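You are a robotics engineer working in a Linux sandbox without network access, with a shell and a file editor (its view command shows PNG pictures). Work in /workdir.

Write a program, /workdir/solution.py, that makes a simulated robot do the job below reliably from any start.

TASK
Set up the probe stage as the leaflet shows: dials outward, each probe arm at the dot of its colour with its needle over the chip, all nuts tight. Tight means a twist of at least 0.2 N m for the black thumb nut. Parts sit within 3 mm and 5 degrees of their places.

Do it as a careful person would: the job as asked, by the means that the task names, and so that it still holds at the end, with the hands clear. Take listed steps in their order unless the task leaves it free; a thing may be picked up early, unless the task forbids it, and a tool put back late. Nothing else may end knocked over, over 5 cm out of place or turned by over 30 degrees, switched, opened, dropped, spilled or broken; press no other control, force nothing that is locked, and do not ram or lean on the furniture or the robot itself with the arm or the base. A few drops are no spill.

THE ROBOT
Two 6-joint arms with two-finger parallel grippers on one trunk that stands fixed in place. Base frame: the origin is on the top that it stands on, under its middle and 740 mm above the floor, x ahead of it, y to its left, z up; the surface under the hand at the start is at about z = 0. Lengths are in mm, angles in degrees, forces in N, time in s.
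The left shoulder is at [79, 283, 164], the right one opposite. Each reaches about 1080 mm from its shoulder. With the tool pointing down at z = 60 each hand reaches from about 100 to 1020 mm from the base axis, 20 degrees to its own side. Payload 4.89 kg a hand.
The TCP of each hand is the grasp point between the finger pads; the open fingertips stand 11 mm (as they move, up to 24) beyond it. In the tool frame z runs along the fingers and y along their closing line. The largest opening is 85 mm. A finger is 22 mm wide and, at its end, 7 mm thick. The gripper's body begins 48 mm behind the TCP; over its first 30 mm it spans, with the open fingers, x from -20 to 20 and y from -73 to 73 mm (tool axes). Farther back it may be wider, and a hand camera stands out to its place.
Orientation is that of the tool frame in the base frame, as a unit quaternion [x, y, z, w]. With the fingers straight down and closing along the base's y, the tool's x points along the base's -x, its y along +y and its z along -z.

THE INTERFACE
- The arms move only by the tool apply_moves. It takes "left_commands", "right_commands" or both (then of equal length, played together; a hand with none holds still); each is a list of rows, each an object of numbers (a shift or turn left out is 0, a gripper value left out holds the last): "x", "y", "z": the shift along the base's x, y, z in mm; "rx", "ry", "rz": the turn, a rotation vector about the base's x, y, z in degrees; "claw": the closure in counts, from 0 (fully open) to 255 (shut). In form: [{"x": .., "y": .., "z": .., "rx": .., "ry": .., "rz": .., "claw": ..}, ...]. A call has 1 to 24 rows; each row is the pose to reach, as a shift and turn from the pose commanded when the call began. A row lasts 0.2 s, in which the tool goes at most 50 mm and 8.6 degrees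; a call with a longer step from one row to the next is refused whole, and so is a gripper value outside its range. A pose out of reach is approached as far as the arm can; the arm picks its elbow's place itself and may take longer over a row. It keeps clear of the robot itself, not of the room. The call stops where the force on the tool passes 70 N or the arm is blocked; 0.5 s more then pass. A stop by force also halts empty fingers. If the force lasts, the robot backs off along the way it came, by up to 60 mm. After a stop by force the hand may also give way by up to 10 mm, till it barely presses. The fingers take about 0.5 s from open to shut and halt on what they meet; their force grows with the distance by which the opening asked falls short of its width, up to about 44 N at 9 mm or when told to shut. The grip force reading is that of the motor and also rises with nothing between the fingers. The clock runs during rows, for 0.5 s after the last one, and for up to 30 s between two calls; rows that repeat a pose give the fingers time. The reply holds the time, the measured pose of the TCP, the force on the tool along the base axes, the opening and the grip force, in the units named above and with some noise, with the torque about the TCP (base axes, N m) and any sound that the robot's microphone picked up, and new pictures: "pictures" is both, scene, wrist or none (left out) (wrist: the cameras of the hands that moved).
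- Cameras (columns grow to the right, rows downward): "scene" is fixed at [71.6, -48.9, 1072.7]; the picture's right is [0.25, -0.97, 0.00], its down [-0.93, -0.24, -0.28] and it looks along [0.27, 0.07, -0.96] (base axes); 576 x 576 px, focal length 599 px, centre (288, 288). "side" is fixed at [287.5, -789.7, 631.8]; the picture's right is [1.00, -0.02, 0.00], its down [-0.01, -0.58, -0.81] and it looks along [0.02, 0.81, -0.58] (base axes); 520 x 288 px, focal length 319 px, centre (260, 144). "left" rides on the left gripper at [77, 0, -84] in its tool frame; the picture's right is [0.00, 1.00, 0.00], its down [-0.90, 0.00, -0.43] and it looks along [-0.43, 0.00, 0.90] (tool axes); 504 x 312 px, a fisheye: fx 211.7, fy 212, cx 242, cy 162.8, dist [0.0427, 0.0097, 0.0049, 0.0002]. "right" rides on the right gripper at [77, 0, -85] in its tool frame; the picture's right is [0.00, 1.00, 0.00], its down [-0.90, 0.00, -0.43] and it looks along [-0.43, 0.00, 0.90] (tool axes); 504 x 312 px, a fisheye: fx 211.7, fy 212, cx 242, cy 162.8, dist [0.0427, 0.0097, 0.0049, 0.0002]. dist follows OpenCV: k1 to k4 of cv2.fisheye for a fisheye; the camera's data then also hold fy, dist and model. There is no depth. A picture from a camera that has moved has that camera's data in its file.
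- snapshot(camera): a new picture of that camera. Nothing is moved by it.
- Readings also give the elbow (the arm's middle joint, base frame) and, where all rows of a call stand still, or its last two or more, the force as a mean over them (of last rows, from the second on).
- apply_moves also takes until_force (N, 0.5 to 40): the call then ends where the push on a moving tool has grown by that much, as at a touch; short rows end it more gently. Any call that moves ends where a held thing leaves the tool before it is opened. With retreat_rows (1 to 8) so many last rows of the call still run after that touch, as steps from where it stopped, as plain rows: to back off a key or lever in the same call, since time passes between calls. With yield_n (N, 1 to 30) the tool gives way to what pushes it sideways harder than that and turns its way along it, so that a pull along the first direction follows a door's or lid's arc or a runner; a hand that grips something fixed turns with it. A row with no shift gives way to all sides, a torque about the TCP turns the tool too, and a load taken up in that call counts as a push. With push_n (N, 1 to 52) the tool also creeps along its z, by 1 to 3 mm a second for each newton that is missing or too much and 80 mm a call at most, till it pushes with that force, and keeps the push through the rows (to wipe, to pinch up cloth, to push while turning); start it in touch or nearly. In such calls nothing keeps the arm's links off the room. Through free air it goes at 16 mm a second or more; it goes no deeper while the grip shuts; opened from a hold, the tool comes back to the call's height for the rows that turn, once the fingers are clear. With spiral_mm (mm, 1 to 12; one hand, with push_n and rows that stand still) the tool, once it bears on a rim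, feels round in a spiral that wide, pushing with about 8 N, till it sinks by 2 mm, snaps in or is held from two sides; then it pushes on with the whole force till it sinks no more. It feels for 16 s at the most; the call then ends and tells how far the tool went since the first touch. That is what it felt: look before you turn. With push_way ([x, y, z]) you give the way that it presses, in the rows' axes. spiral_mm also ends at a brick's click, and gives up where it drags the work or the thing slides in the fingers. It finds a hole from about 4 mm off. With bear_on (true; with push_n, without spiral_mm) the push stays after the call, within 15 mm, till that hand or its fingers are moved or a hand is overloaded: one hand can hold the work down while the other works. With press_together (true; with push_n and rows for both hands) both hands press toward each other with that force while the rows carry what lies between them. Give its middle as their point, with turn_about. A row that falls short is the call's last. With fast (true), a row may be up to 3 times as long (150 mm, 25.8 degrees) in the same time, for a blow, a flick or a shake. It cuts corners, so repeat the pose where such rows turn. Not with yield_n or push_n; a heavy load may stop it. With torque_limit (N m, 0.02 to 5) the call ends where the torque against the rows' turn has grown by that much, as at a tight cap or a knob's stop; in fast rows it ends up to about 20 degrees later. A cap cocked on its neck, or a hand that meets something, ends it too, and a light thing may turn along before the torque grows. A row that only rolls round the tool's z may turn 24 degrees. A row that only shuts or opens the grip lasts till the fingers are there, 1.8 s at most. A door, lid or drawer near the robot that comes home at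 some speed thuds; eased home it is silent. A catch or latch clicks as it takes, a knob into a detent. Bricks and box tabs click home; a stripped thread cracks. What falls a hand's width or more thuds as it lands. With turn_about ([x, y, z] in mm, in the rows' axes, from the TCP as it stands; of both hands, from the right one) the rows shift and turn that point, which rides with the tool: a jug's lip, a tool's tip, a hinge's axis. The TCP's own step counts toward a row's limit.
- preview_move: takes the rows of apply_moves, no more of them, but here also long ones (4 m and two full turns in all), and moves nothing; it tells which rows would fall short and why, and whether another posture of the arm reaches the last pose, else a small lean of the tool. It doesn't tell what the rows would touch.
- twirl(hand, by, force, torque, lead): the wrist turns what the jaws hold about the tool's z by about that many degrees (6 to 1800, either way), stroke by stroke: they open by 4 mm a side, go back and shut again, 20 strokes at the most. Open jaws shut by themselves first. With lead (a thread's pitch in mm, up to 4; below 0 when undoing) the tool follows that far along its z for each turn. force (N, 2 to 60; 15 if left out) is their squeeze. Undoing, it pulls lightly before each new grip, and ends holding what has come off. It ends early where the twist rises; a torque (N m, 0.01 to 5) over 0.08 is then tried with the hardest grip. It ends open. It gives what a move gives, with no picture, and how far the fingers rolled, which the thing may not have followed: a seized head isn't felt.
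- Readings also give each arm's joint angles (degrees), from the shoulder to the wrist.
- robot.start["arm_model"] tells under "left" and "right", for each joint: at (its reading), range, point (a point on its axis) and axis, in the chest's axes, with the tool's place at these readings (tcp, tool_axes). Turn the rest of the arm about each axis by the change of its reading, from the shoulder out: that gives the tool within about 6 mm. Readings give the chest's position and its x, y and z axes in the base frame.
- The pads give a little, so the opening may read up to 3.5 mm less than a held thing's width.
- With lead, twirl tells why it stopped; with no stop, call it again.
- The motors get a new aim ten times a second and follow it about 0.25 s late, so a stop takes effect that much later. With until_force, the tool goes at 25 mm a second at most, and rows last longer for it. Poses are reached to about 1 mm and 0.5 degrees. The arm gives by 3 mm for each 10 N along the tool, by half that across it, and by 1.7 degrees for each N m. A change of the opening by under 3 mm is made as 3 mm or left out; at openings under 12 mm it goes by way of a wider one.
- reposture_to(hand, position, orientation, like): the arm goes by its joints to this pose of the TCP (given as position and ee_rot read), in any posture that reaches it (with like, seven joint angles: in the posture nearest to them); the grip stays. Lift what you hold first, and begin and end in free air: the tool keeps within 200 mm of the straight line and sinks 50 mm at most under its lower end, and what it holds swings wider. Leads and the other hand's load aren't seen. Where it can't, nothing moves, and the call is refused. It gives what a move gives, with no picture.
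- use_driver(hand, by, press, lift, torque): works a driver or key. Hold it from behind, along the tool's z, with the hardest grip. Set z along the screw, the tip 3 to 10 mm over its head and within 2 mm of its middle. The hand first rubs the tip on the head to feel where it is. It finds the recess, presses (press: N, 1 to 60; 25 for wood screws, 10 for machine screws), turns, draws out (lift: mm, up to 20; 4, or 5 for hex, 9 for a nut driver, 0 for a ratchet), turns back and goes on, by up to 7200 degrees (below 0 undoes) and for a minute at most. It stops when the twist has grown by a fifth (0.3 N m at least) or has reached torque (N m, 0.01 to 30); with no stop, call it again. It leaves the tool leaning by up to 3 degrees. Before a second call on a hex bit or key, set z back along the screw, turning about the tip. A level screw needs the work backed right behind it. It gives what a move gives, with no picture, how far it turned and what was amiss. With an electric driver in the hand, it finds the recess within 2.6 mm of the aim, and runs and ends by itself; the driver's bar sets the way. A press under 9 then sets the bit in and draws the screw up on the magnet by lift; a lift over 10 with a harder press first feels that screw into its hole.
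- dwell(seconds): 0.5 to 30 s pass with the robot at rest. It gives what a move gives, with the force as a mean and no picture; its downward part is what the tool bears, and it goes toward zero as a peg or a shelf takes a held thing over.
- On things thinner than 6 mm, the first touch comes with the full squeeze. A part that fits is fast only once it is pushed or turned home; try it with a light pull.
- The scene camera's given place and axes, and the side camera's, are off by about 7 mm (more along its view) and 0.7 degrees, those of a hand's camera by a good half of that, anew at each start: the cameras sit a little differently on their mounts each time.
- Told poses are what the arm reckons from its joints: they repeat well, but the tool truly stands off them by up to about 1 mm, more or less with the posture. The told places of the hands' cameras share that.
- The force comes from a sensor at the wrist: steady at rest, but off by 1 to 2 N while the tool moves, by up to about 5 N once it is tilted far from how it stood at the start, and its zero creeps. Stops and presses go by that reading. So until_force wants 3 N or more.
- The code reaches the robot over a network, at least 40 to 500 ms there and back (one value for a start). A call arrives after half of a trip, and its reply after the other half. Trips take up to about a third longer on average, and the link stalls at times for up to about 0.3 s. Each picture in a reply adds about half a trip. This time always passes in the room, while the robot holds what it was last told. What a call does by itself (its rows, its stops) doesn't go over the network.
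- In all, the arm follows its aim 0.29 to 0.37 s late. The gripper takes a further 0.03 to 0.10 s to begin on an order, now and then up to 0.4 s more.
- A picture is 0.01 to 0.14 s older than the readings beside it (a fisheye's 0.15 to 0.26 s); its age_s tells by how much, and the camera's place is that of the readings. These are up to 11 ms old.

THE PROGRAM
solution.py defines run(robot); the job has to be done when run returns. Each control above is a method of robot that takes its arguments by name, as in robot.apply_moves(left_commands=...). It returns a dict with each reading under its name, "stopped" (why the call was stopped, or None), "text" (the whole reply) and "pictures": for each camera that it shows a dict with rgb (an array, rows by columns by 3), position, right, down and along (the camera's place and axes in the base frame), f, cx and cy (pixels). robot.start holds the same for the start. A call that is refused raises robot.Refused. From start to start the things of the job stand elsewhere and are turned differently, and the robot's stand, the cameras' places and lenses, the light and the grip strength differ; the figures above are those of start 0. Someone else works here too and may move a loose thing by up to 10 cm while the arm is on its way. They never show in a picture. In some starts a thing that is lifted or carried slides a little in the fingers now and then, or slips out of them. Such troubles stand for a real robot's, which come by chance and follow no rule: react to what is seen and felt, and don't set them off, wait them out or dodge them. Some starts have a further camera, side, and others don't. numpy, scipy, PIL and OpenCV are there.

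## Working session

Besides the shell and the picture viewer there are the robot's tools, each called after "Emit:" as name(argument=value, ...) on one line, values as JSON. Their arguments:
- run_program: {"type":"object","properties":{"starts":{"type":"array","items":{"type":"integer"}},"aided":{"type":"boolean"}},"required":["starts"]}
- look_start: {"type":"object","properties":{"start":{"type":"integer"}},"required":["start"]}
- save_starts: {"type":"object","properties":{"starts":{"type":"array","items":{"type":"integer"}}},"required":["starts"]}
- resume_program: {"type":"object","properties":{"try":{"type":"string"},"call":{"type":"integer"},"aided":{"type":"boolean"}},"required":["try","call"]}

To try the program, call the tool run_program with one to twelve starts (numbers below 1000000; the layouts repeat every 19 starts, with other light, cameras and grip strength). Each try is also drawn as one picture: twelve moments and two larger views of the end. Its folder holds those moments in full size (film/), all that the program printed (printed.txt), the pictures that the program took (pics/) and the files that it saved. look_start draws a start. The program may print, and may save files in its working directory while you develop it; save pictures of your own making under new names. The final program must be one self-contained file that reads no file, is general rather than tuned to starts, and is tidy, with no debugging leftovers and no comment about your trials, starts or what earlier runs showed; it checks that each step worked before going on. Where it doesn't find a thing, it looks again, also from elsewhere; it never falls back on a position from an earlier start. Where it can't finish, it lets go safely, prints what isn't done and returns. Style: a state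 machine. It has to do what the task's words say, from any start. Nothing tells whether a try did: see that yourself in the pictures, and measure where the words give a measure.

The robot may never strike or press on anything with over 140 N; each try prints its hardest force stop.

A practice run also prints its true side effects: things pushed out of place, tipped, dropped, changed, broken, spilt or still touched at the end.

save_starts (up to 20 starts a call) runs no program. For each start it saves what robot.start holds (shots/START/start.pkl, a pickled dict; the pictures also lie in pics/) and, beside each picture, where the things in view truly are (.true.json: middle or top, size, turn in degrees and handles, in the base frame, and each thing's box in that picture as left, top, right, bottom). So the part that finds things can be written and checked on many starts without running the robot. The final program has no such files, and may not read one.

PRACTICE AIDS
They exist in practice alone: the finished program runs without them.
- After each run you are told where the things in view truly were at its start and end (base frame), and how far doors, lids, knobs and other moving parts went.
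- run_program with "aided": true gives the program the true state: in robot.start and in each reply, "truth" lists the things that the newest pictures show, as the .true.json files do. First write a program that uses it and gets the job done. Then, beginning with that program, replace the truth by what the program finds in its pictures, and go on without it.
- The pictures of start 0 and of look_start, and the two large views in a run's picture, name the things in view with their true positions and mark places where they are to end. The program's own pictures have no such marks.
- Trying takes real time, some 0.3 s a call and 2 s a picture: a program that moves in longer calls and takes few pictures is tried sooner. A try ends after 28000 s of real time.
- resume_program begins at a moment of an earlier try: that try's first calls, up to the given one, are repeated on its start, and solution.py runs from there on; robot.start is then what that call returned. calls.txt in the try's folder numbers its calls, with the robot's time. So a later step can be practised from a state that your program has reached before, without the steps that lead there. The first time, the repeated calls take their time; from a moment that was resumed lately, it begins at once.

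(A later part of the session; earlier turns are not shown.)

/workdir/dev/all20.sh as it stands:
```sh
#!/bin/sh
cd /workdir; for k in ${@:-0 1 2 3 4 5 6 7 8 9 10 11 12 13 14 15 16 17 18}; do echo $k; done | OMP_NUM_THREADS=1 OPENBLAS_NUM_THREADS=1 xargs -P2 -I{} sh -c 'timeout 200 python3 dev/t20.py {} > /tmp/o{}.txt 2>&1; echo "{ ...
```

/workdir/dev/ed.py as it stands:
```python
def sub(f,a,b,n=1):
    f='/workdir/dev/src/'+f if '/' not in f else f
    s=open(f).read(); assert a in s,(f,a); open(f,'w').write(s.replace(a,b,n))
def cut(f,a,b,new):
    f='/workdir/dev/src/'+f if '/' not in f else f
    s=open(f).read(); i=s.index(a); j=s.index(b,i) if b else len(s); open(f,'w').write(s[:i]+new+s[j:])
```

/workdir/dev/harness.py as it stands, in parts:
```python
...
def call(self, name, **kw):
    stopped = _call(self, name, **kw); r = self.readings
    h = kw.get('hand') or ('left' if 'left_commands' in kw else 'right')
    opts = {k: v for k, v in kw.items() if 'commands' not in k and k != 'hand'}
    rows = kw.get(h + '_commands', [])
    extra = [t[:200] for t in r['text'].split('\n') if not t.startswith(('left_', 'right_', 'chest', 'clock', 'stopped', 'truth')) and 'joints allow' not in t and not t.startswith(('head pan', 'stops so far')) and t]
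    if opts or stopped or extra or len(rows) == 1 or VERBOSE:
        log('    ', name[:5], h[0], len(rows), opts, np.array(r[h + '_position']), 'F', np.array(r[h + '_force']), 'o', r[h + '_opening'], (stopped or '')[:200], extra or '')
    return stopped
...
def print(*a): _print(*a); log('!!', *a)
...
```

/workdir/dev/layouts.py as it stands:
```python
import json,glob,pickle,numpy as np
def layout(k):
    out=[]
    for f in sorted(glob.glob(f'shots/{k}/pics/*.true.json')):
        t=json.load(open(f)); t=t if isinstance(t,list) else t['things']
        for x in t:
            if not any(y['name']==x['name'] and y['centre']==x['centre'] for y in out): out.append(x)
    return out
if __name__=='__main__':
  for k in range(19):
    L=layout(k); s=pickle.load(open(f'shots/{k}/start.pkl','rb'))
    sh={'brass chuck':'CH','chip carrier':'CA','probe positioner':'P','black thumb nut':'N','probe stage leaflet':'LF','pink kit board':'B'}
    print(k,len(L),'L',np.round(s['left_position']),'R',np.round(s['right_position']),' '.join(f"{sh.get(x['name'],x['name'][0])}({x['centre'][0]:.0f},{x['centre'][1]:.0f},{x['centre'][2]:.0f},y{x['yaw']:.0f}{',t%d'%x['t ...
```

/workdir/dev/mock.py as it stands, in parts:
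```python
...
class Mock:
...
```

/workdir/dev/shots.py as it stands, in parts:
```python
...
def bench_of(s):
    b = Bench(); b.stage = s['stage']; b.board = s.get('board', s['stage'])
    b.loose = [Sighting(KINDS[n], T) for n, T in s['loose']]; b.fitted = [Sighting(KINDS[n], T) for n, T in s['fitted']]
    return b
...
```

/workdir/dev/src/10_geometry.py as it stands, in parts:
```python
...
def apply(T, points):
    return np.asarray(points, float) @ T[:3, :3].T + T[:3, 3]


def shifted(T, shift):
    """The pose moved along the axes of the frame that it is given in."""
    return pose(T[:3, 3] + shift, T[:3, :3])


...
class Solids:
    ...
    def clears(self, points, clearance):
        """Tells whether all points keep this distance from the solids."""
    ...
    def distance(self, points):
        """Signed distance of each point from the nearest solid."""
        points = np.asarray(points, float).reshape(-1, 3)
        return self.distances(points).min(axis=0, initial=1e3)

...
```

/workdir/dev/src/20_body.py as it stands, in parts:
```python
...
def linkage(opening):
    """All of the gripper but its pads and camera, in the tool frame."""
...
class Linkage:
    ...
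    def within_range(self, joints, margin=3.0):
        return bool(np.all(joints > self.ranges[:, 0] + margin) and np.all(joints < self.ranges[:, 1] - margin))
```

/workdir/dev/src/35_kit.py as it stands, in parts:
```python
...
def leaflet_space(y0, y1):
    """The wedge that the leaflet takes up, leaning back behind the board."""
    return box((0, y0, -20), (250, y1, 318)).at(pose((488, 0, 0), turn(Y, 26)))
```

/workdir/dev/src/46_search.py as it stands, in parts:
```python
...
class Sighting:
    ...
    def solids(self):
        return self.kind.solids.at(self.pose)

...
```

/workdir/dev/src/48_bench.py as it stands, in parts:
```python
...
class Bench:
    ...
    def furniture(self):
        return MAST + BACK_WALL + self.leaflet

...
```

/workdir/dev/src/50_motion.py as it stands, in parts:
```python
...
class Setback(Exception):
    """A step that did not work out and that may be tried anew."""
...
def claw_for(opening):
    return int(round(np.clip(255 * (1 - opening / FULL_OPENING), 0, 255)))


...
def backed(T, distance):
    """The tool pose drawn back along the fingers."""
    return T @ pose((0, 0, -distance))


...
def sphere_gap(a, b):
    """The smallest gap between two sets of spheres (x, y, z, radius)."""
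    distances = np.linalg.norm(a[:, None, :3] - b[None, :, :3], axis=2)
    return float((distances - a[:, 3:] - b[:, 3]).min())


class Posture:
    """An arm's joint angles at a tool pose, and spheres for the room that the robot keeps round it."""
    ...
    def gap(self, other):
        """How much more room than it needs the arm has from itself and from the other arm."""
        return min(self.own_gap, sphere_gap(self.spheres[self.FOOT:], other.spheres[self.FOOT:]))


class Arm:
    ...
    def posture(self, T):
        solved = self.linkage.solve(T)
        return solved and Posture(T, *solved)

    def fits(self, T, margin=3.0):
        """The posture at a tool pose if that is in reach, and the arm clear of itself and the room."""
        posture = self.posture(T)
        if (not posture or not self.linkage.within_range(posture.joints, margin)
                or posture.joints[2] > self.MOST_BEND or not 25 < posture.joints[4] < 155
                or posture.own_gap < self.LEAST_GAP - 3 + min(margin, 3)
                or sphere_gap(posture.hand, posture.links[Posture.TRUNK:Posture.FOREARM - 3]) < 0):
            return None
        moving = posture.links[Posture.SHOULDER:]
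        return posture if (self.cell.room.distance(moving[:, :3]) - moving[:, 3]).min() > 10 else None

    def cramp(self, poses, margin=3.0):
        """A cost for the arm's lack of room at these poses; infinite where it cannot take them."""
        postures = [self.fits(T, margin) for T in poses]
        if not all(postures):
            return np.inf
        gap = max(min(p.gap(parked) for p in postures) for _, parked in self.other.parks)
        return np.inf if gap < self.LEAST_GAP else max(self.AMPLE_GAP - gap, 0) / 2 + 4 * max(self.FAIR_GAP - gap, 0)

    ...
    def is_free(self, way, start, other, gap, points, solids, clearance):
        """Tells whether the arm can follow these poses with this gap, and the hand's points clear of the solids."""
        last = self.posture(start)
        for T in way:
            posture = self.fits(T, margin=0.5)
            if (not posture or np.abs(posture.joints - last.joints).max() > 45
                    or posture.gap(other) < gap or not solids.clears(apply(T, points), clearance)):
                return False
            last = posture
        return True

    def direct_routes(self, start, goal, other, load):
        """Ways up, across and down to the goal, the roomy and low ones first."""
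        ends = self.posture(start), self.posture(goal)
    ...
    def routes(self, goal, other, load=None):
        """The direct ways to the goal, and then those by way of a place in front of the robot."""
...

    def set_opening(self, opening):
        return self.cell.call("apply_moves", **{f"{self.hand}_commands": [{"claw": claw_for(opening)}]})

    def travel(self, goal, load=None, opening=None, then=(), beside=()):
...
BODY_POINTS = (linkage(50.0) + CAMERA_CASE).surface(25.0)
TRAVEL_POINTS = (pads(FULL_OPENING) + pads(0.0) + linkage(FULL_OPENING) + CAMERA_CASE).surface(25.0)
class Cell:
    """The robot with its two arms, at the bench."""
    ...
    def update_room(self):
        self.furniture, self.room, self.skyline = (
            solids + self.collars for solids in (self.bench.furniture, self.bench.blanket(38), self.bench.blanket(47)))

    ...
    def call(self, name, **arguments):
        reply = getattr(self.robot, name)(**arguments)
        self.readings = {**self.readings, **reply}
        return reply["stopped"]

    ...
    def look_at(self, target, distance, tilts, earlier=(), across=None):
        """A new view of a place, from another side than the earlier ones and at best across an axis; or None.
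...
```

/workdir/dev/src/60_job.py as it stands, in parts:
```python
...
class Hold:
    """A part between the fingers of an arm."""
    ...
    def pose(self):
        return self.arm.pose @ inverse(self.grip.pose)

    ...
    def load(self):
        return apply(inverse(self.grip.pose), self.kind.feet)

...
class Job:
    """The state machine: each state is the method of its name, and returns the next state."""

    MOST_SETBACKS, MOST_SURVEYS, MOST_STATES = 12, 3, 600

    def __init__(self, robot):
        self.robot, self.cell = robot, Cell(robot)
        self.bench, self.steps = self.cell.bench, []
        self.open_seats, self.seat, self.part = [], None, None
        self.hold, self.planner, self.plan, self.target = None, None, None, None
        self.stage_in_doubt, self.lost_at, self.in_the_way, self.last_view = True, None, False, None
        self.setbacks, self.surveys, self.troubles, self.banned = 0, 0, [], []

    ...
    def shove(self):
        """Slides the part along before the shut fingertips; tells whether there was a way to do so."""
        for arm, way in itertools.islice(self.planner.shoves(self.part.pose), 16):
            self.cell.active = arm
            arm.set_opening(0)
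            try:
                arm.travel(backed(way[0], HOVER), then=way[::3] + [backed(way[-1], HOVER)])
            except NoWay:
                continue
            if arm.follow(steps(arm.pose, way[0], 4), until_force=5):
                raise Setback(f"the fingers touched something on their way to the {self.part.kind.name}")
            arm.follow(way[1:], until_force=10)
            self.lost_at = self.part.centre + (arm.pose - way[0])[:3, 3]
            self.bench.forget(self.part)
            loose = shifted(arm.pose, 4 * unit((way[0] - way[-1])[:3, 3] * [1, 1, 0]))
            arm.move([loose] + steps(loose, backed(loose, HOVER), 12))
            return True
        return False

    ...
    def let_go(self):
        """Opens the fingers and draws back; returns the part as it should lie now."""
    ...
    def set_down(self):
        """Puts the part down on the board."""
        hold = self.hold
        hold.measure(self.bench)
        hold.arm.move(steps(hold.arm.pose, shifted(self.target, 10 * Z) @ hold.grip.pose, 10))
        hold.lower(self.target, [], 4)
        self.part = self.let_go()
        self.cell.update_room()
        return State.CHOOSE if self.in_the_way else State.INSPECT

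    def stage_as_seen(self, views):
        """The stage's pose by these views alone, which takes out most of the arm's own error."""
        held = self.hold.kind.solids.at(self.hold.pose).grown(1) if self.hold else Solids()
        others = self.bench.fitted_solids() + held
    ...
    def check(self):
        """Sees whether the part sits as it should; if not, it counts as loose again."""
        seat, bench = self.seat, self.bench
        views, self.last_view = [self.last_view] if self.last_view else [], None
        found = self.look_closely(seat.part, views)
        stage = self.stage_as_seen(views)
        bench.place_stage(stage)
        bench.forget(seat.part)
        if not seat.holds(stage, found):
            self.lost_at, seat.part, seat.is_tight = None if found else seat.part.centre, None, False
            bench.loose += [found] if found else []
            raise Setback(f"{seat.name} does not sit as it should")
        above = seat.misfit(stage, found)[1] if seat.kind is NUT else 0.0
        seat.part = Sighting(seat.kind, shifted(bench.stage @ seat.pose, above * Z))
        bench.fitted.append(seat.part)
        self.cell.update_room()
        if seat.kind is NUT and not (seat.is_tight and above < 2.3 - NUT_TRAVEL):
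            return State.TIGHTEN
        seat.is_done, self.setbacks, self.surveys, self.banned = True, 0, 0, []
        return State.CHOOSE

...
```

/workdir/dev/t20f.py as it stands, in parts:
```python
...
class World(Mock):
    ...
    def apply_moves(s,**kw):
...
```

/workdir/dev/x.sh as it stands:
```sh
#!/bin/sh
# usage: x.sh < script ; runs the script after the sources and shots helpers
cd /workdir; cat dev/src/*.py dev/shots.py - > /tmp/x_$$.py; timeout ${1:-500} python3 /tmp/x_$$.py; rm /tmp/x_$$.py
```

```bash
cd /workdir && cat dev/mock.py | head -70; cat dev/src/55_planning.py | sed -n 36,265p
```

```text
import pickle,glob,sys,time
sys.path.insert(0,'dev')
from layouts import layout
class Mock:
    class Refused(Exception): pass
    def __init__(s,k):
        s.k=k; s.start=pickle.load(open(f'shots/{k}/start.pkl','rb')); s.r={k:v for k,v in s.start.items() if k not in('pictures','arm_model')}; s.n=0; s.previews=0
        s.truth=layout(k)
        if not any('board' in t['name'] for t in s.truth): s.truth.append(dict(name='pink kit board',centre=[325,-10,8],size=[760,320,16]))
    def apply_moves(s,**kw):
        for h in HANDS:
            rows=kw.get(h+'_commands')
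            if not rows: continue
            assert len(rows)<=24
            prev=np.eye(4)
            for r in rows:
                T=pose([r.get(a,0) for a in 'xyz'],turn_by([r.get(a,0) for a in('rx','ry','rz')])); d=difference(prev,T); prev=T
                assert np.linalg.norm(d[:3])<=50 and np.linalg.norm(d[3:])<=(24 if np.hypot(*d[3:5])<.5 and np.linalg.norm(d[:3])<1 else 8.6),d
                if 'claw' in r: s.r[h+'_opening']=85.2*(1-r['claw']/255)
            s.r[h+'_position']=np.array(s.r[h+'_position'])+T[:3,3]
            s.r[h+'_ee_rot']=Rotation.from_matrix(T[:3,:3]@Rotation.from_quat(s.r[h+'_ee_rot']).as_matrix()).as_quat()
            s.r['clock']+=.2*len(rows)+.8
        s.n+=1; return dict(s.r)
    STRICT=3.0
    def preview_move(s,**kw):
        s.previews+=1; s.r['clock']+=.4; h='left' if 'left_commands' in kw else 'right'
        lk={k:Linkage(k,s.start['arm_model'][k],np.array([0,0,164.])) for k in HANDS}
        tool=lambda k:pose(s.r[k+'_position'],Rotation.from_quat(s.r[k+'_ee_rot']).as_matrix())
        T=tool(OTHER[h]); oth=Posture(T,*lk[OTHER[h]].solve(T)); T0=tool(h); need=s.STRICT+max(s.r[h+'_opening']-40,0)*.17
        need=min(need,Posture(T0,*lk[h].solve(T0)).gap(oth)-.5)
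        for i,r in enumerate(kw[h+'_commands']):
            T=pose(T0[:3,3]+[r[a] for a in 'xyz'],turn_by([r[a] for a in('rx','ry','rz')])@T0[:3,:3]); q=lk[h].solve(T)
            pts=apply(T,np.vstack(hand_points(round(s.r[h+'_opening']))))
            if q and not all(l.collar.clears(pts,0) for l in lk.values()): return dict(text='would fall short: row %d collar'%(i+1))
            if not q or Posture(T,*q).gap(oth)<need: return dict(text='would fall short: row %d of %d gap %.0f'%(i+1,len(kw[h+'_commands']),Posture(T,*q).gap(oth) if q else -99))
        return dict(text='every row is in reach')
    def snapshot(s,camera):
        T=pose(s.r[camera+'_position'],Rotation.from_quat(s.r[camera+'_ee_rot']).as_matrix()); d=dict(s.start['pictures'][camera])
        d.update(position=apply(T,LENS),right=T[:3,1],down=T[:3,:3]@[-.903,0,-.429],along=T[:3,:3]@[-.429,0,.903])
        return dict(pictures={camera:d},truth=s.truth,stopped=None)

@functools.lru_cache(maxsize=None)
def all_grips(kind):
    """The grips for a kind of part, their poses, and the corners of their pads in the part's frame."""
    shapes = {half: list(flank_grips(half, kind.is_round)) for half in {half for _, half in kind.flanks}}
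    grips = [Grip(zone @ T, 2 * half[1], cost) for zone, half in kind.flanks for T, cost in shapes[half]]
    tips = [[(x, y * (g.width / 2 + 7.5), fingertip(g.width)) for x in (-11, 11) for y in (-1, 1)] for g in grips]
    poses = np.array([g.pose for g in grips])
    return grips, poses, np.array(tips) @ poses[:, :3, :3].transpose(0, 2, 1) + poses[:, None, :3, 3]


class Planner:
    """Plans how a part gets into one of its seats; with no seats, how it gets out of the way."""

    STEEPEST, STEEPEST_AT_SEAT, MOST_ROLL = 62.0, 17.0, 40.0
    SLACKS, CLEARANCES, PATIENCE = (14.0, 8.0, 5.0), (1.2, 0.2), 5000
    PLACES = [(150, y) for y in (0, 80, -80, 160, -160, 240, -240)] + [(70, 230), (70, -230), (130, 320), (130, -320)]

    def __init__(self, cell, part, seats, banned):
        self.cell, self.kind, self.seats, self.banned = cell, part.kind, seats, banned
        self.obstacles = cell.bench.obstacles(without=part) + cell.collars
        self.others = sum((other.solids for other in cell.bench.loose if other is not part), Solids())
        self.ground = cell.bench.ground(without=part)
        self.body = self.kind.pieces[0][0].surface(8.0)
        self.cramps, self.finishes, self.rests, self.dead_ends = {}, {}, {}, collections.Counter()
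        self.clearance, self.patience = self.CLEARANCES[0], self.PATIENCE

    def slack(self, T, grip):
        """How much wider than the part the fingers can open with it at this pose; None if the hand has no room."""
        self.patience -= 1
        tool, with_part = T @ grip.pose, self.obstacles + self.kind.solids.at(T)
        above = [shifted(at, height * Z) for at in (tool, backed(tool, HOVER)) for height in (35, 70)]
        if not (self.obstacles.clears(apply(tool, hand_points(grip.width)[0]), self.clearance)
                and all(self.cell.furniture.clears(apply(at, BODY_POINTS), 4) for at in above)):
            return None
        for slack in self.SLACKS:
            pad_points, body_points = hand_points(grip.width + slack)
            if all(self.obstacles.clears(apply(at, pad_points), self.clearance)
                   and with_part.clears(apply(at, body_points), 4)
                   for at in (backed(tool, distance) for distance in (0, 14, 30, HOVER))):
                return slack
        return None

    def cramp(self, arm, tool):
        if any(arm is who and np.linalg.norm(difference(tool, T)) < 14 for who, T in self.banned):
            return np.inf
        key = arm.hand, *np.rint(tool[:3, :3] * 30).ravel(), *np.rint(tool[:3, 3] / 12)
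        if key not in self.cramps:
            self.patience -= 1
            self.cramps[key] = arm.cramp([tool, backed(tool, HOVER), shifted(tool, LIFT * Z)])
        return self.cramps[key]

    @staticmethod
    def lean(poses, up, most_roll):
        """For tool poses in the part's frame: how far they lean when this axis is up; infinite if they roll too far."""
        lean = np.degrees(np.arccos(np.clip((-poses[..., :3, 2] * up).sum(axis=-1), -1, 1)))
        return np.where(np.abs((poses[..., :3, 1] * up).sum(axis=-1)) < math.sin(math.radians(most_roll)), lean, np.inf)

    @staticmethod
    def least_moves(up):
        """How many moves it takes at least to seat a part that rests with this axis up."""
        return 1 if up[2] > 0.5 else 2 if up[2] > -0.9 and abs(up[0]) > 0.5 else 3

    def is_last(self, moves):
        return moves == 1 and bool(self.seats)

    def next_ups(self, poses, moves):
        """The part's axes that may point up after the first of so many moves, and the steepest lean for it."""
        if self.is_last(moves):
            return [Z], self.STEEPEST_AT_SEAT
        ups = [up for up in self.kind.ups if self.least_moves(up) < moves or not self.seats]
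        if self.kind.is_round:
            across = unit(np.cross(poses[..., :3, 1], Z))
            ups = [way for up in ups for way in ([up] if up[2] else [across, -across])]
        return ups, self.STEEPEST

    def above_ground(self, T, tips):
        corners = apply(T, tips)
        return (corners[..., 2] > self.ground.under(corners) + self.clearance).all(axis=1)

    def next_leans(self, poses, tips, moves):
        """For each grip the least lean with which it can put the part down next; infinite if there is none."""
        (ups, steepest), leans = self.next_ups(poses, moves), []
        for up in ups:
            up = np.broadcast_to(up, (len(poses), 3))
            clear = (self.above_ground(self.seats[0], tips) if self.is_last(moves)
                     else np.einsum("nij,nj->ni", tips, up).min(axis=1) > (up @ self.body.T).min(axis=1) + 1.2)
            lean = self.lean(poses, up, 8)
            leans.append(np.where(clear & (lean < steepest), lean, np.inf))
        return np.min(leans, axis=0)

    def grips(self, T, moves):
        """The arms, grips and slacks that can take the part at this pose, the best first."""
        grips, poses, tips = all_grips(self.kind)
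        leans = self.lean(poses, T[2, :3], self.MOST_ROLL)
        usable = np.flatnonzero(leans < self.STEEPEST)
        usable = usable[self.above_ground(T, tips[usable])]
        queue, slacks = [], {}
        for i, next_lean in zip(usable, self.next_leans(poses[usable], tips[usable], moves)):
            cost = grips[i].cost + 0.8 * math.hypot(leans[i], next_lean) + 20 * abs(poses[i, :3, 1] @ T[2, :3])
            for arm in self.cell.arms.values() if next_lean < np.inf else ():
                way = T[:3, 3] - arm.linkage.base
                reach = 0.02 * (np.linalg.norm(way) + angle(T[:3, :3] @ -poses[i, :3, 0], way))
                queue.append((cost + reach + 2 * (arm is not self.cell.active), 0, i, arm.hand))
        heapq.heapify(queue)
        while queue and queue[0][0] < np.inf and self.patience > 0:
            cost, checks, i, hand = heapq.heappop(queue)
            arm, grip = self.cell.arms[hand], grips[i]
            if checks == 0:
                heapq.heappush(queue, (cost + self.cramp(arm, T @ grip.pose), 1, i, hand))
            elif checks == 1:
                slacks[i] = slacks[i] if i in slacks else self.slack(T, grip)
                if slacks[i] is not None:
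                    heapq.heappush(queue, (cost + self.SLACKS[0] - slacks[i], 2, i, hand))
            else:
                yield arm, grip, slacks[i]

    def resting_poses(self, up):
        """Free places on the board for the part, with this axis up."""
        key = tuple(up.round(2))
        if key not in self.rests:
            self.rests[key] = []
            for place, yaw in itertools.product(self.PLACES, range(0, 360, 30)):
                R = turn(Z, yaw) @ resting_turn(up)
                shift = np.r_[place - (R @ self.kind.centre)[:2], BOARD_TOP - (self.body @ R[2]).min()]
                T = self.cell.bench.board @ pose(shift, R)
                feet = apply(T, self.kind.feet)
                if np.all(self.ground.under(feet) == BOARD_TOP) and self.others.clears(feet, 28):
                    self.rests[key].append(T)
        return self.rests[key]

    def targets(self, arm, grip, T, moves):
        """The poses, with their slacks, where the part can go from T so that it is seated in so many moves."""
        def effort(target):
            spin = heading(target[:3, :3] @ grip.pose[:3, 1]) - heading(T[:3, :3] @ grip.pose[:3, 1])
            return np.linalg.norm(target[:3, 3] - T[:3, 3]) + 1.5 * abs(wrap(spin))

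        ups, steepest = self.next_ups(grip.pose, moves)
        ups = sorted((up for up in ups if self.lean(grip.pose, up, 10) < steepest + 8), key=self.least_moves)
        for up in ups:
            side = round(abs(up[0]) + abs(up[1]) if self.kind.is_round else up[0] + 2 * up[1])
            cramped, rest = 0, (side, up[2], moves)
            for target in sorted(self.seats if self.is_last(moves) else self.resting_poses(up), key=effort):
                key = target.round(1).tobytes(), moves
                if cramped > 12 or self.dead_ends[rest] > 8 or self.patience <= 0:
                    break
                if not self.finishes.get(key, True) or self.cramp(arm, target @ grip.pose) > (40 if moves == 1 else 6):
                    continue
                slack = self.slack(target, grip)
                cramped += slack is None
                if slack is not None and key not in self.finishes:
                    self.finishes[key] = (moves == 1 or
                                          self.plan(target, moves - 1, 80 if self.kind.is_round else 20) is not None)
                    self.dead_ends[rest] += -np.inf if self.finishes[key] else 1
                if slack is not None and self.finishes[key]:
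                    yield target, slack

    def plan(self, T, moves, most_grips=None):
        """The arm, grip and slack with which the first of so many moves begins, or None."""
        for arm, grip, slack in itertools.islice(self.grips(T, moves), most_grips):
            if next(self.targets(arm, grip, T, moves), None):
                return arm, grip, slack
        return None

    def shortest_plan(self, T):
        """The fewest moves that will do and how they begin, or None; the fingers pass close only where they must."""
        for clearance in self.CLEARANCES:
            self.clearance, self.finishes, self.dead_ends = clearance, {}, collections.Counter()
            for moves in range(1, 5 if self.seats else 2):
                self.patience = self.PATIENCE
                plan = self.plan(T, moves)
                if plan:
                    return Plan(moves, *plan)
        return None

    def destinations(self, arm, grip, T, least_moves):
        """For a part in the hand: whether a target is a seat, the target and its slack, the best first."""
        for moves in range(least_moves, 5 if self.seats else 2):
            self.patience = self.PATIENCE
            for target, slack in itertools.islice(self.targets(arm, grip, T, moves), 6):
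                yield self.is_last(moves), target, slack

    def slides(self, T):
        """The shifts by which the part can slide into the open without meeting anything."""
        centre, cloud = apply(T, self.kind.centre), apply(T, self.kind.cloud)
        cloud[:, 2] = np.maximum(cloud[:, 2], self.ground.under(cloud))
        return [shift for length in (50, 70, 90) for shift in circle(np.zeros(3), length, 24)
                if all(self.obstacles.clears(cloud + share * shift + 4 * Z, 1) for share in np.linspace(0.15, 1.1, 9))
                and self.cell.elbow_room(centre + shift) > min(self.cell.elbow_room(centre) + 15, 90)]

    def shove_way(self, T, shift, tool, aside):
        """Tool poses that take the shut fingertips along a shift from behind the part, close to the ground; or None."""
        pad_points, body_points = hand_points(0.0)
        tips, ahead, across = apply(tool, pad_points), unit(shift), np.cross(Z, unit(shift))
        tips = tips[tips[:, 2] < tips[:, 2].min() + 10]
        if abs(aside) > np.ptp(tips @ across) / 2 - 1:
            return None
        place = apply(T, self.kind.centre) + aside * across - (tips.max(axis=0) + tips.min(axis=0)) / 2
        track = [place + along * ahead for along in np.arange(-52, np.linalg.norm(shift), 4)]
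        track = [at + (self.ground.under(at + tips) + 2 - (at + tips)[:, 2]).max() * Z for at in track]
        body = self.kind.pieces[0][0].at(T)
        first = next((i for i, at in enumerate(track[:14]) if not body.clears(at + tips, 3)), 0)
        if not first or body.clears(track[first + 2] + tips, 0):
            return None
        way = [shifted(tool, at) for at in track[first - 1:first + round(np.linalg.norm(shift) / 4)]]
        entry, leave = ([backed(at, distance) for distance in (0, 14, 30, HOVER)] for at in (way[0], way[-1]))
        points, whole = np.vstack([pad_points, body_points]), self.kind.solids.at(T)
        is_free = (all(whole.clears(apply(at, points), 2) for at in entry)
                   and all(self.obstacles.clears(apply(at, points), 1.2) for at in way[::2] + entry + leave))
        return way if is_free else None

    def shoves(self, T):
        """The arms and ways that push the part into the open, the best first."""
        centre, options = apply(T, self.kind.centre), []
        for shift, yaw, pitch, spin, aside in itertools.product(self.slides(T), (0, 90, -90), (10, 35, 55),
                                                                (0, 90, 180, 270), (0, 4, -4, 8, -8)):
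            tool = tool_pose((0, 0, 0), heading(shift) + yaw, pitch) @ pose(R=turn(Z, spin))
            skew = 0 if self.kind.is_round else 1 - np.abs(unit(shift) @ T[:3, :3]).max()
            cost = 0.1 * pitch + 3 * abs(aside) + 100 * skew - 0.5 * min(self.cell.elbow_room(centre + shift), 100)
            options.append((cost, shift, tool, aside))
        for _, shift, tool, aside in sorted(options, key=lambda option: option[0]):
            way = self.shove_way(T, shift, tool, aside)
            for arm in self.cell.arms.values() if way else ():
                if arm.cramp(way[::4] + [way[-1], backed(way[0], HOVER), backed(way[-1], HOVER)]) < 60:
                    yield arm, way
```

```bash
cd /workdir && (cat dev/mock.py; cat <<'EOF'
S=load('019_start1915'); s=S[80]
cell=Cell(Mock(15)); b=bench_of(S[81]); b.leaflet=leaflet_space(-272,208); cell.bench=b; cell.update_room()
T=s['tool'].copy(); print('hover',T[:3,3],'z',T[:3,2],'y',T[:3,1],'x',T[:3,0]); T[:3,3]=[413.6,-449.5,60.1]; T=backed(T,45)
arm=cell.arms['right']; r=cell.robot.r
r['right_position']=T[:3,3]; r['right_ee_rot']=Rotation.from_matrix(T[:3,:3]).as_quat()
L=cell.arms['left'].parks[-1][0]; print([p[0][:3,3] for p in cell.arms['left'].parks])
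r['left_position']=L[:3,3]; r['left_ee_rot']=Rotation.from_matrix(L[:3,:3]).as_quat(); cell.readings={**cell.readings,**r}
print(T[:3,3], arm.posture(T).joints, bool(arm.fits(T)), bool(arm.fits(T,.5)), arm.posture(T).own_gap)
for h in (0,20,35,48,70,100,150,200,300):
    A=shifted(T,h*Z); p=arm.posture(A); mv=p.links[Posture.SHOULDER:]
    print(h, p.joints, bool(arm.fits(A,.5)), 'own %.0f'%p.own_gap, 'room %.0f'%(cell.room.distance(mv[:,:3])-mv[:,3]).min(), 'body furn %.0f'%cell.furniture.distance(apply(A,BODY_POINTS)).min(), 'sky %.0f'%cell.skyline.distance(apply(A,TRAVEL_POINTS)).min())
print([ (p.kind.name,p.centre) for p in b.loose])
other=cell.arms['left'].posture(L)
for P,_ in arm.parks: print(P[:3,3], next(arm.routes(P,other),None) is not None)
EOF
) | dev/x.sh; grep -n "preview refused" runs/019_start1915/log.txt | sed -n 1,400p | awk -F: '$1>200' | head -5 | cut -c1-400
```

```text
hover [ 413.7 -449.8   77.8] z [-0.46  0.81 -0.37] y [-0.86 -0.5  -0.02] x [ 0.2  -0.31 -0.93]
[array([451.88, 454.9 , 370.  ]), array([381.91, 646.21, 370.  ]), array([225.66, 776.91, 370.  ]), array([ 25.  , 811.98, 370.  ]), array([-137.39,  760.5 ,  370.  ]), array([-262.8 ,  645.22,  370.  ]), array([429.9 , 285.97, 370.  ])]
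[ 434.29 -485.87   76.65] [ -42.36   30.4   103.67   66.64   73.29 -174.71] False False 220.79972895946054
0 [ -42.36   30.4   103.67   66.64   73.29 -174.71] False own 221 room 35 body furn 173 sky -40
20 [ -42.36   28.52  102.93   64.03   73.29 -174.71] False own 214 room 35 body furn 173 sky -20
35 [ -42.36   27.17  102.29   62.04   73.29 -174.71] False own 209 room 35 body furn 173 sky -5
48 [ -42.36   26.05  101.67   60.3    73.29 -174.71] False own 205 room 35 body furn 173 sky 8
70 [ -42.36   24.27  100.49   57.34   73.29 -174.71] False own 199 room 35 body furn 173 sky 30
100 [ -42.36   22.05   98.62   53.25   73.29 -174.71] False own 192 room 35 body furn 173 sky 60
150 [ -42.36   18.95   94.82   46.35   73.29 -174.71] False own 182 room 35 body furn 173 sky 110
200 [ -42.36   16.61   90.19   39.38   73.29 -174.71] False own 174 room 35 body furn 173 sky 160
300 [ -42.36   14.32   78.28   25.18   73.29 -174.71] False own 156 room 35 body furn 173 sky 168
[('thumb nut', array([226.71, 187.52,  16.42])), ('thumb nut', array([ 88.06, 222.57,   8.84])), ('thumb nut', array([ 280.51, -474.1 ,   17.28])), ('thumb nut', array([ 166.74, -477.7 ,   16.76])), ('green probe arm', array([302.91, 110.  ,  15.86]))]
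[ 451.87 -454.91  370.  ] False
[ 381.9  -646.22  370.  ] False
[ 225.65 -776.91  370.  ] False
[  24.99 -811.97  370.  ] False
[-137.4  -760.49  370.  ] False
[-262.81 -645.21  370.  ] False
[ 429.9  -285.99  370.  ] False
```

```bash
cd /workdir && cat > /tmp/e.py <<'EOF'
exec(open('/workdir/dev/ed.py').read())
cut('50_motion.py', '    def fits(self, T, margin=3.0):', '    def cramp(', '''    def fits(self, T, margin=3.0, leeway=0.0):
        """The posture at a tool pose if that is in reach, and the arm clear of itself and the room."""
        posture = self.posture(T)
        if (not posture or not self.linkage.within_range(posture.joints, margin - leeway)
                or posture.joints[2] > self.MOST_BEND + leeway or abs(posture.joints[4] - 90) > 65 + leeway
                or posture.own_gap < self.LEAST_GAP - 3 + min(margin, 3) - leeway
                or sphere_gap(posture.hand, posture.links[Posture.TRUNK:Posture.FOREARM - 3]) < -leeway):
            return None
        moving = posture.links[Posture.SHOULDER:]
        return posture if (self.cell.room.distance(moving[:, :3]) - moving[:, 3]).min() > 10 - leeway else None

''')
sub('50_motion.py', '''        """Tells whether the arm can follow these poses with this gap, and the hand's points clear of the solids."""
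        last = self.posture(start)
        for T in way:
            posture = self.fits(T, margin=0.5)
            if (not posture or np.abs(posture.joints - last.joints).max() > 45
                    or posture.gap(other) < gap or not solids.clears(apply(T, points), clearance)):
                return False
            last = posture
''', '''        """Tells whether the arm can follow these poses with this gap, and the hand's points clear of the solids.

        An arm that starts past its own margins has some leeway until it is back within them.
        """
        last, leeway = self.posture(start), 0.0 if self.fits(start, 0.5) else 7.0
        for T in way:
            posture = self.fits(T, 0.5, leeway)
            if (not posture or np.abs(posture.joints - last.joints).max() > 45
                    or posture.gap(other) < gap or not solids.clears(apply(T, points), clearance)):
                return False
            last, leeway = posture, 0.0 if not leeway or self.fits(T, 0.5) else leeway
''')
sub('60_job.py', 'MOST_SETBACKS, MOST_SURVEYS, MOST_STATES = 12, 3, 600', 'MOST_SETBACKS, MOST_SURVEYS, USUAL_SET_DOWNS, MOST_STATES = 12, 3, 4, 600')
sub('60_job.py', 'self.setbacks, self.surveys, self.troubles, self.banned = 0, 0, [], []', 'self.setbacks, self.surveys, self.set_downs, self.troubles, self.banned = 0, 0, 0, [], []')
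sub('60_job.py', '''        self.part = self.let_go()
        self.cell.update_room()
''', '''        self.part = self.let_go()
        self.cell.update_room()
        self.set_downs += 1
        if self.set_downs > self.USUAL_SET_DOWNS:
            self.banned.append((hold.arm, hold.origin))
            raise Setback(f"the {hold.kind.name} has had to be set down once more")
''')
sub('60_job.py', 'seat.is_done, self.setbacks, self.surveys, self.banned = True, 0, 0, []', 'seat.is_done, self.setbacks, self.surveys, self.set_downs, self.banned = True, 0, 0, 0, []')
EOF
python3 /tmp/e.py; cat > dev/stuck.py <<'EOF'
S=load('019_start1915'); s=S[80]
cell=Cell(Mock(15)); b=bench_of(S[81]); b.leaflet=leaflet_space(-272,208); cell.bench=b; cell.update_room()
T=s['tool'].copy(); T[:3,3]=[413.6,-449.5,60.1]; T=backed(T,45)
arm=cell.arms['right']; r=cell.robot.r
r['right_position']=T[:3,3]; r['right_ee_rot']=Rotation.from_matrix(T[:3,:3]).as_quat()
L=cell.arms['left'].parks[0][0]
r['left_position']=L[:3,3]; r['left_ee_rot']=Rotation.from_matrix(L[:3,:3]).as_quat(); cell.readings={**cell.readings,**r}
other=cell.arms['left'].posture(L)
for P,_ in arm.parks:
    w=next(arm.routes(P,other),None); print(P[:3,3], w and (len(w), min(arm.posture(T).joints[5] for T in w)))
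print(cell.look_at(np.array([400,-428,30.]),170,(35,20,50)), arm.pose[:3,3])
EOF
cat dev/mock.py dev/stuck.py | dev/x.sh; grep -n "11[4-9]\.[0-9] s\|12[0-2]\.[0-9] s" runs/019_start1918/calls.txt; grep -n "def within_range" -A5 dev/src/20_body.py
```

```text
[ 451.87 -454.91  370.  ] (30, np.float64(-174.71210103209722))
[ 381.9  -646.22  370.  ] (34, np.float64(-174.71210103209722))
[ 225.65 -776.91  370.  ] (37, np.float64(-174.71210103209722))
[  24.99 -811.97  370.  ] (41, np.float64(-174.71210103209722))
[-137.4  -760.49  370.  ] (44, np.float64(-174.71210103209722))
[-262.81 -645.21  370.  ] (47, np.float64(-174.71210103209722))
[ 429.9  -285.99  370.  ] (27, np.float64(-174.71210103209722))
<__main__.View object at 0x7f38592a5940> [ 400.63 -429.09  107.56]
83:83 114.6 s apply_moves
84:84 114.8 s snapshot
85:85 116.2 s apply_moves
86:86 118.9 s apply_moves
87:87 119.9 s apply_moves
88:88 121.7 s apply_moves
89:89 121.8 s snapshot
90:90 122.5 s preview_move
113:    def within_range(self, joints, margin=3.0):
114-        return bool(np.all(joints > self.ranges[:, 0] + margin) and np.all(joints < self.ranges[:, 1] - margin))
115-
116-
```

```bash
cd /workdir && cat > solution.py <<'EOF'
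import numpy as np
from scipy.spatial.transform import Rotation
def claw(o): return int(round(np.clip(255*(1-o/85.2),0,255)))
def run(robot):
    rng=np.random.default_rng(1); y=Rotation.from_quat(robot.start['left_ee_rot']).as_matrix()[:,1]; home=np.array(robot.start['left_position']); pos=home
    styles={'direct':[255],'two':[claw(52.6),255],'ramp':[claw(58),claw(52),claw(47),255]}
    out={k:[] for k in styles}; last=0
    for i in range(90):
        name=list(styles)[i%3]
        r=robot.apply_moves(left_commands=[{'claw':c} for c in styles[name]])
        out[name].append(('STOP' if r['stopped'] else '.')+'%.0f'%np.linalg.norm(r['left_force']))
        if i<3: print(name,r['left_opening'],r['left_gripper_force'],r['clock'],r['stopped'])
        r=robot.apply_moves(left_commands=[{'claw':claw(67.2)}])
        off=(-1)**i*rng.uniform(0.2,1.2); d=home+off*y-np.array(r['left_position'])
        robot.apply_moves(left_commands=[dict(zip('xyz',d.tolist()))]*2)
    for k,v in out.items(): print(k,' '.join(v))
EOF
```

```text
(no output)
```

Emit:
resume_program(try="019_start1918", call=86, aided=true)

```text
start 1918: the program ran to its end; ended at 496 s after 270 calls; force stops 1, the hardest at 70 N; side effects: none; picture: runs/020_start1918/film.png
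truly, at the start (base frame, mm): brass chuck middle [377.0, 230.0, 16.0], turned -90.0 degrees; chip carrier middle [408.0, -324.0, 16.0], turned 31.0 degrees; probe positioner middle [104.0, 30.0, 17.0], turned -178.0 degrees; red probe arm middle [250.0, -223.0, 21.0], turned -90.0 degrees; probe positioner middle [110.0, -64.0, 17.0], turned 48.0 degrees; blue probe arm middle [80.0, 222.0, 6.0], turned 2.0 degrees; probe positioner middle [209.0, 335.0, 25.0], turned 91.0 degrees; yellow probe arm middle [197.0, -223.0, 21.0], turned -90.0 degrees; probe positioner middle [324.0, -340.0, 25.0], turned -121.0 degrees; green probe arm middle [266.0, 203.0, 14.0], turned -88.0 degrees; black thumb nut middle [155.0, -271.0, 9.0], turned 20.0 degrees; black thumb nut middle [257.0, 333.0, 15.0], turned -136.0 degrees; black thumb nut middle [244.0, -399.0, 9.0], turned 156.0 degrees; black thumb nut middle [104.0, 320.0, 7.0], turned 85.0 degrees; probe stage leaflet middle [599.0, -29.0, 133.0], turned -90.0 degrees; pink kit board middle [325.0, -10.0, 8.0], turned -90.0 degrees
truly, at the end (base frame, mm): brass chuck middle [372.0, 234.0, 16.0], turned -85.0 degrees; chip carrier middle [408.0, -324.0, 16.0], turned 31.0 degrees; probe positioner middle [104.0, 30.0, 17.0], turned -178.0 degrees; red probe arm middle [250.0, -223.0, 21.0], turned -90.0 degrees; probe positioner middle [110.0, -64.0, 17.0], turned 48.0 degrees; blue probe arm middle [80.0, 222.0, 6.0], turned 2.0 degrees; probe positioner middle [209.0, 335.0, 25.0], turned 91.0 degrees; yellow probe arm middle [197.0, -223.0, 21.0], turned -90.0 degrees; probe positioner middle [324.0, -340.0, 25.0], turned -121.0 degrees; green probe arm middle [266.0, 202.0, 14.0], turned -88.0 degrees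; black thumb nut middle [155.0, -271.0, 9.0], turned 21.0 degrees; black thumb nut middle [257.0, 333.0, 15.0], turned -136.0 degrees; black thumb nut middle [244.0, -399.0, 9.0], turned 156.0 degrees; black thumb nut middle [104.0, 320.0, 7.0], turned 85.0 degrees; pink kit board middle [325.0, -10.0, 8.0], turned -90.0 degrees; probe stage middle [273.0, -10.0, 44.0], turned -90.0 degrees
direct 53.9 26.1 119.9 stopped in row 1 (left hand): the force on the tool passed its limit at 70 N (the readings are from after the stop); the commanded pose is now the measured one
two 53.5 25.5 124.1 None
ramp 53.5 25.5 128.3 None
direct STOP4 .1 .3 .2 .6 .1 .1 .4 .1 .1 .4 .7 .3 .5 .1 .2 .5 .2 .1 .2 .4 .2 .1 .4 .0 .1 .5 .3 .1 .4
two .1 .1 .4 .1 .2 .2 .1 .4 .4 .3 .4 .4 .1 .1 .5 .1 .5 .5 .2 .4 .2 .9 .0 .2 .3 .1 .1 .1 .1 .3
ramp .4 .1 .0 .2 .1 .1 .1 .1 .5 .2 .1 .1 .1 .0 .6 .1 .2 .4 .1 .4 .1 .2 .5 .7 .2 .1 .5 .1 .5 .1
```

```bash
cd /workdir && cat > solution.py <<'EOF'
import numpy as np
def claw(o): return int(round(np.clip(255*(1-o/85.2),0,255)))
def run(robot):
    r=robot.apply_moves(left_commands=[{'claw':c} for c in (claw(52.6),255)])
    print(r['left_opening'],r['left_gripper_force'],r['left_force'],r['clock'],r['stopped'])
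    robot.apply_moves(left_commands=[{'claw':claw(67.2)}])
EOF
```

```text
(no output)
```

Emit:
resume_program(try="019_start1918", call=86, aided=true)

```text
start 1918: the program ran to its end; ended at 122 s after 2 calls; force stops 0; side effects: none; picture: runs/021_start1918/film.png
truly, at the start (base frame, mm): brass chuck middle [377.0, 230.0, 16.0], turned -90.0 degrees; chip carrier middle [408.0, -324.0, 16.0], turned 31.0 degrees; probe positioner middle [104.0, 30.0, 17.0], turned -178.0 degrees; red probe arm middle [250.0, -223.0, 21.0], turned -90.0 degrees; probe positioner middle [110.0, -64.0, 17.0], turned 48.0 degrees; blue probe arm middle [80.0, 222.0, 6.0], turned 2.0 degrees; probe positioner middle [209.0, 335.0, 25.0], turned 91.0 degrees; yellow probe arm middle [197.0, -223.0, 21.0], turned -90.0 degrees; probe positioner middle [324.0, -340.0, 25.0], turned -121.0 degrees; green probe arm middle [266.0, 203.0, 14.0], turned -88.0 degrees; black thumb nut middle [155.0, -271.0, 9.0], turned 20.0 degrees; black thumb nut middle [257.0, 333.0, 15.0], turned -136.0 degrees; black thumb nut middle [244.0, -399.0, 9.0], turned 156.0 degrees; black thumb nut middle [104.0, 320.0, 7.0], turned 85.0 degrees; probe stage leaflet middle [599.0, -29.0, 133.0], turned -90.0 degrees; pink kit board middle [325.0, -10.0, 8.0], turned -90.0 degrees
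truly, at the end (base frame, mm): brass chuck middle [378.0, 231.0, 16.0], turned -90.0 degrees; chip carrier middle [408.0, -324.0, 16.0], turned 31.0 degrees; probe positioner middle [104.0, 30.0, 17.0], turned -178.0 degrees; red probe arm middle [250.0, -223.0, 21.0], turned -90.0 degrees; probe positioner middle [110.0, -64.0, 17.0], turned 48.0 degrees; blue probe arm middle [80.0, 222.0, 6.0], turned 2.0 degrees; probe positioner middle [209.0, 335.0, 25.0], turned 91.0 degrees; yellow probe arm middle [197.0, -223.0, 21.0], turned -90.0 degrees; probe positioner middle [324.0, -340.0, 25.0], turned -121.0 degrees; green probe arm middle [266.0, 203.0, 14.0], turned -88.0 degrees; black thumb nut middle [155.0, -271.0, 9.0], turned 20.0 degrees; black thumb nut middle [257.0, 333.0, 15.0], turned -136.0 degrees; black thumb nut middle [244.0, -399.0, 9.0], turned 156.0 degrees; black thumb nut middle [104.0, 320.0, 7.0], turned 85.0 degrees; pink kit board middle [325.0, -10.0, 8.0], turned -90.0 degrees; probe stage middle [273.0, -10.0, 44.0], turned -90.0 degrees
53.9 25.3 [-0.8, 0.5, 5.1] 120.7 None
```

```bash
cd /workdir && cat > /tmp/e.py <<'EOF'
exec(open('/workdir/dev/ed.py').read())
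sub('50_motion.py', '''    def set_opening(self, opening):
        return self.cell.call("apply_moves", **{f"{self.hand}_commands": [{"claw": claw_for(opening)}]})
''', '''    def set_opening(self, *openings):
        """Takes the fingers to these openings, one after the other."""
        self.cell.call("apply_moves", **{f"{self.hand}_commands": [{"claw": claw_for(width)} for width in openings]})
''')
sub('60_job.py', '''        arm.set_opening(0)
        hold = Hold(''', '''        arm.set_opening(grip.width - 1, 0)
        hold = Hold(''')
EOF
python3 /tmp/e.py; grep -n "set_opening" dev/src/*.py dev/t20.py dev/mock.py | cut -c1-150; sed -i "s/if opts or stopped or extra or len(rows) == 1 or VERBOSE/if opts or stopped or extra or len(rows) <= 2 or VERBOSE/" dev/harness.py; sh dev/build.sh && timeout 500 sh dev/all20.sh 0 2 8 12 18; sh dev/build.sh harness stop_early
```

```text
dev/src/50_motion.py:232:    def set_opening(self, *openings):
dev/src/60_job.py:343:            arm.set_opening(grip.width + self.plan.slack)
dev/src/60_job.py:372:            arm.set_opening(0)
dev/src/60_job.py:400:        arm.set_opening(grip.width - 1, 0)
dev/src/60_job.py:404:            arm.set_opening(grip.width + slack)
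dev/src/60_job.py:440:        hold.arm.set_opening(hold.grip.width + hold.slack)
dev/src/60_job.py:556:        arm.set_opening(40)
dev/src/60_job.py:570:            arm.set_opening(hold.grip.width + hold.slack)
2500 solution.py
0:  1 sim 880 s, real 22 s, 158 pictures; previews refused 2
2:  1 sim 874 s, real 24 s, 158 pictures; previews refused 3
8:  1 sim 966 s, real 23 s, 168 pictures; previews refused 2
12:  1 sim 894 s, real 21 s, 158 pictures; previews refused 2
18:  1 sim 799 s, real 20 s, 143 pictures; previews refused 2
2617 solution.py
```

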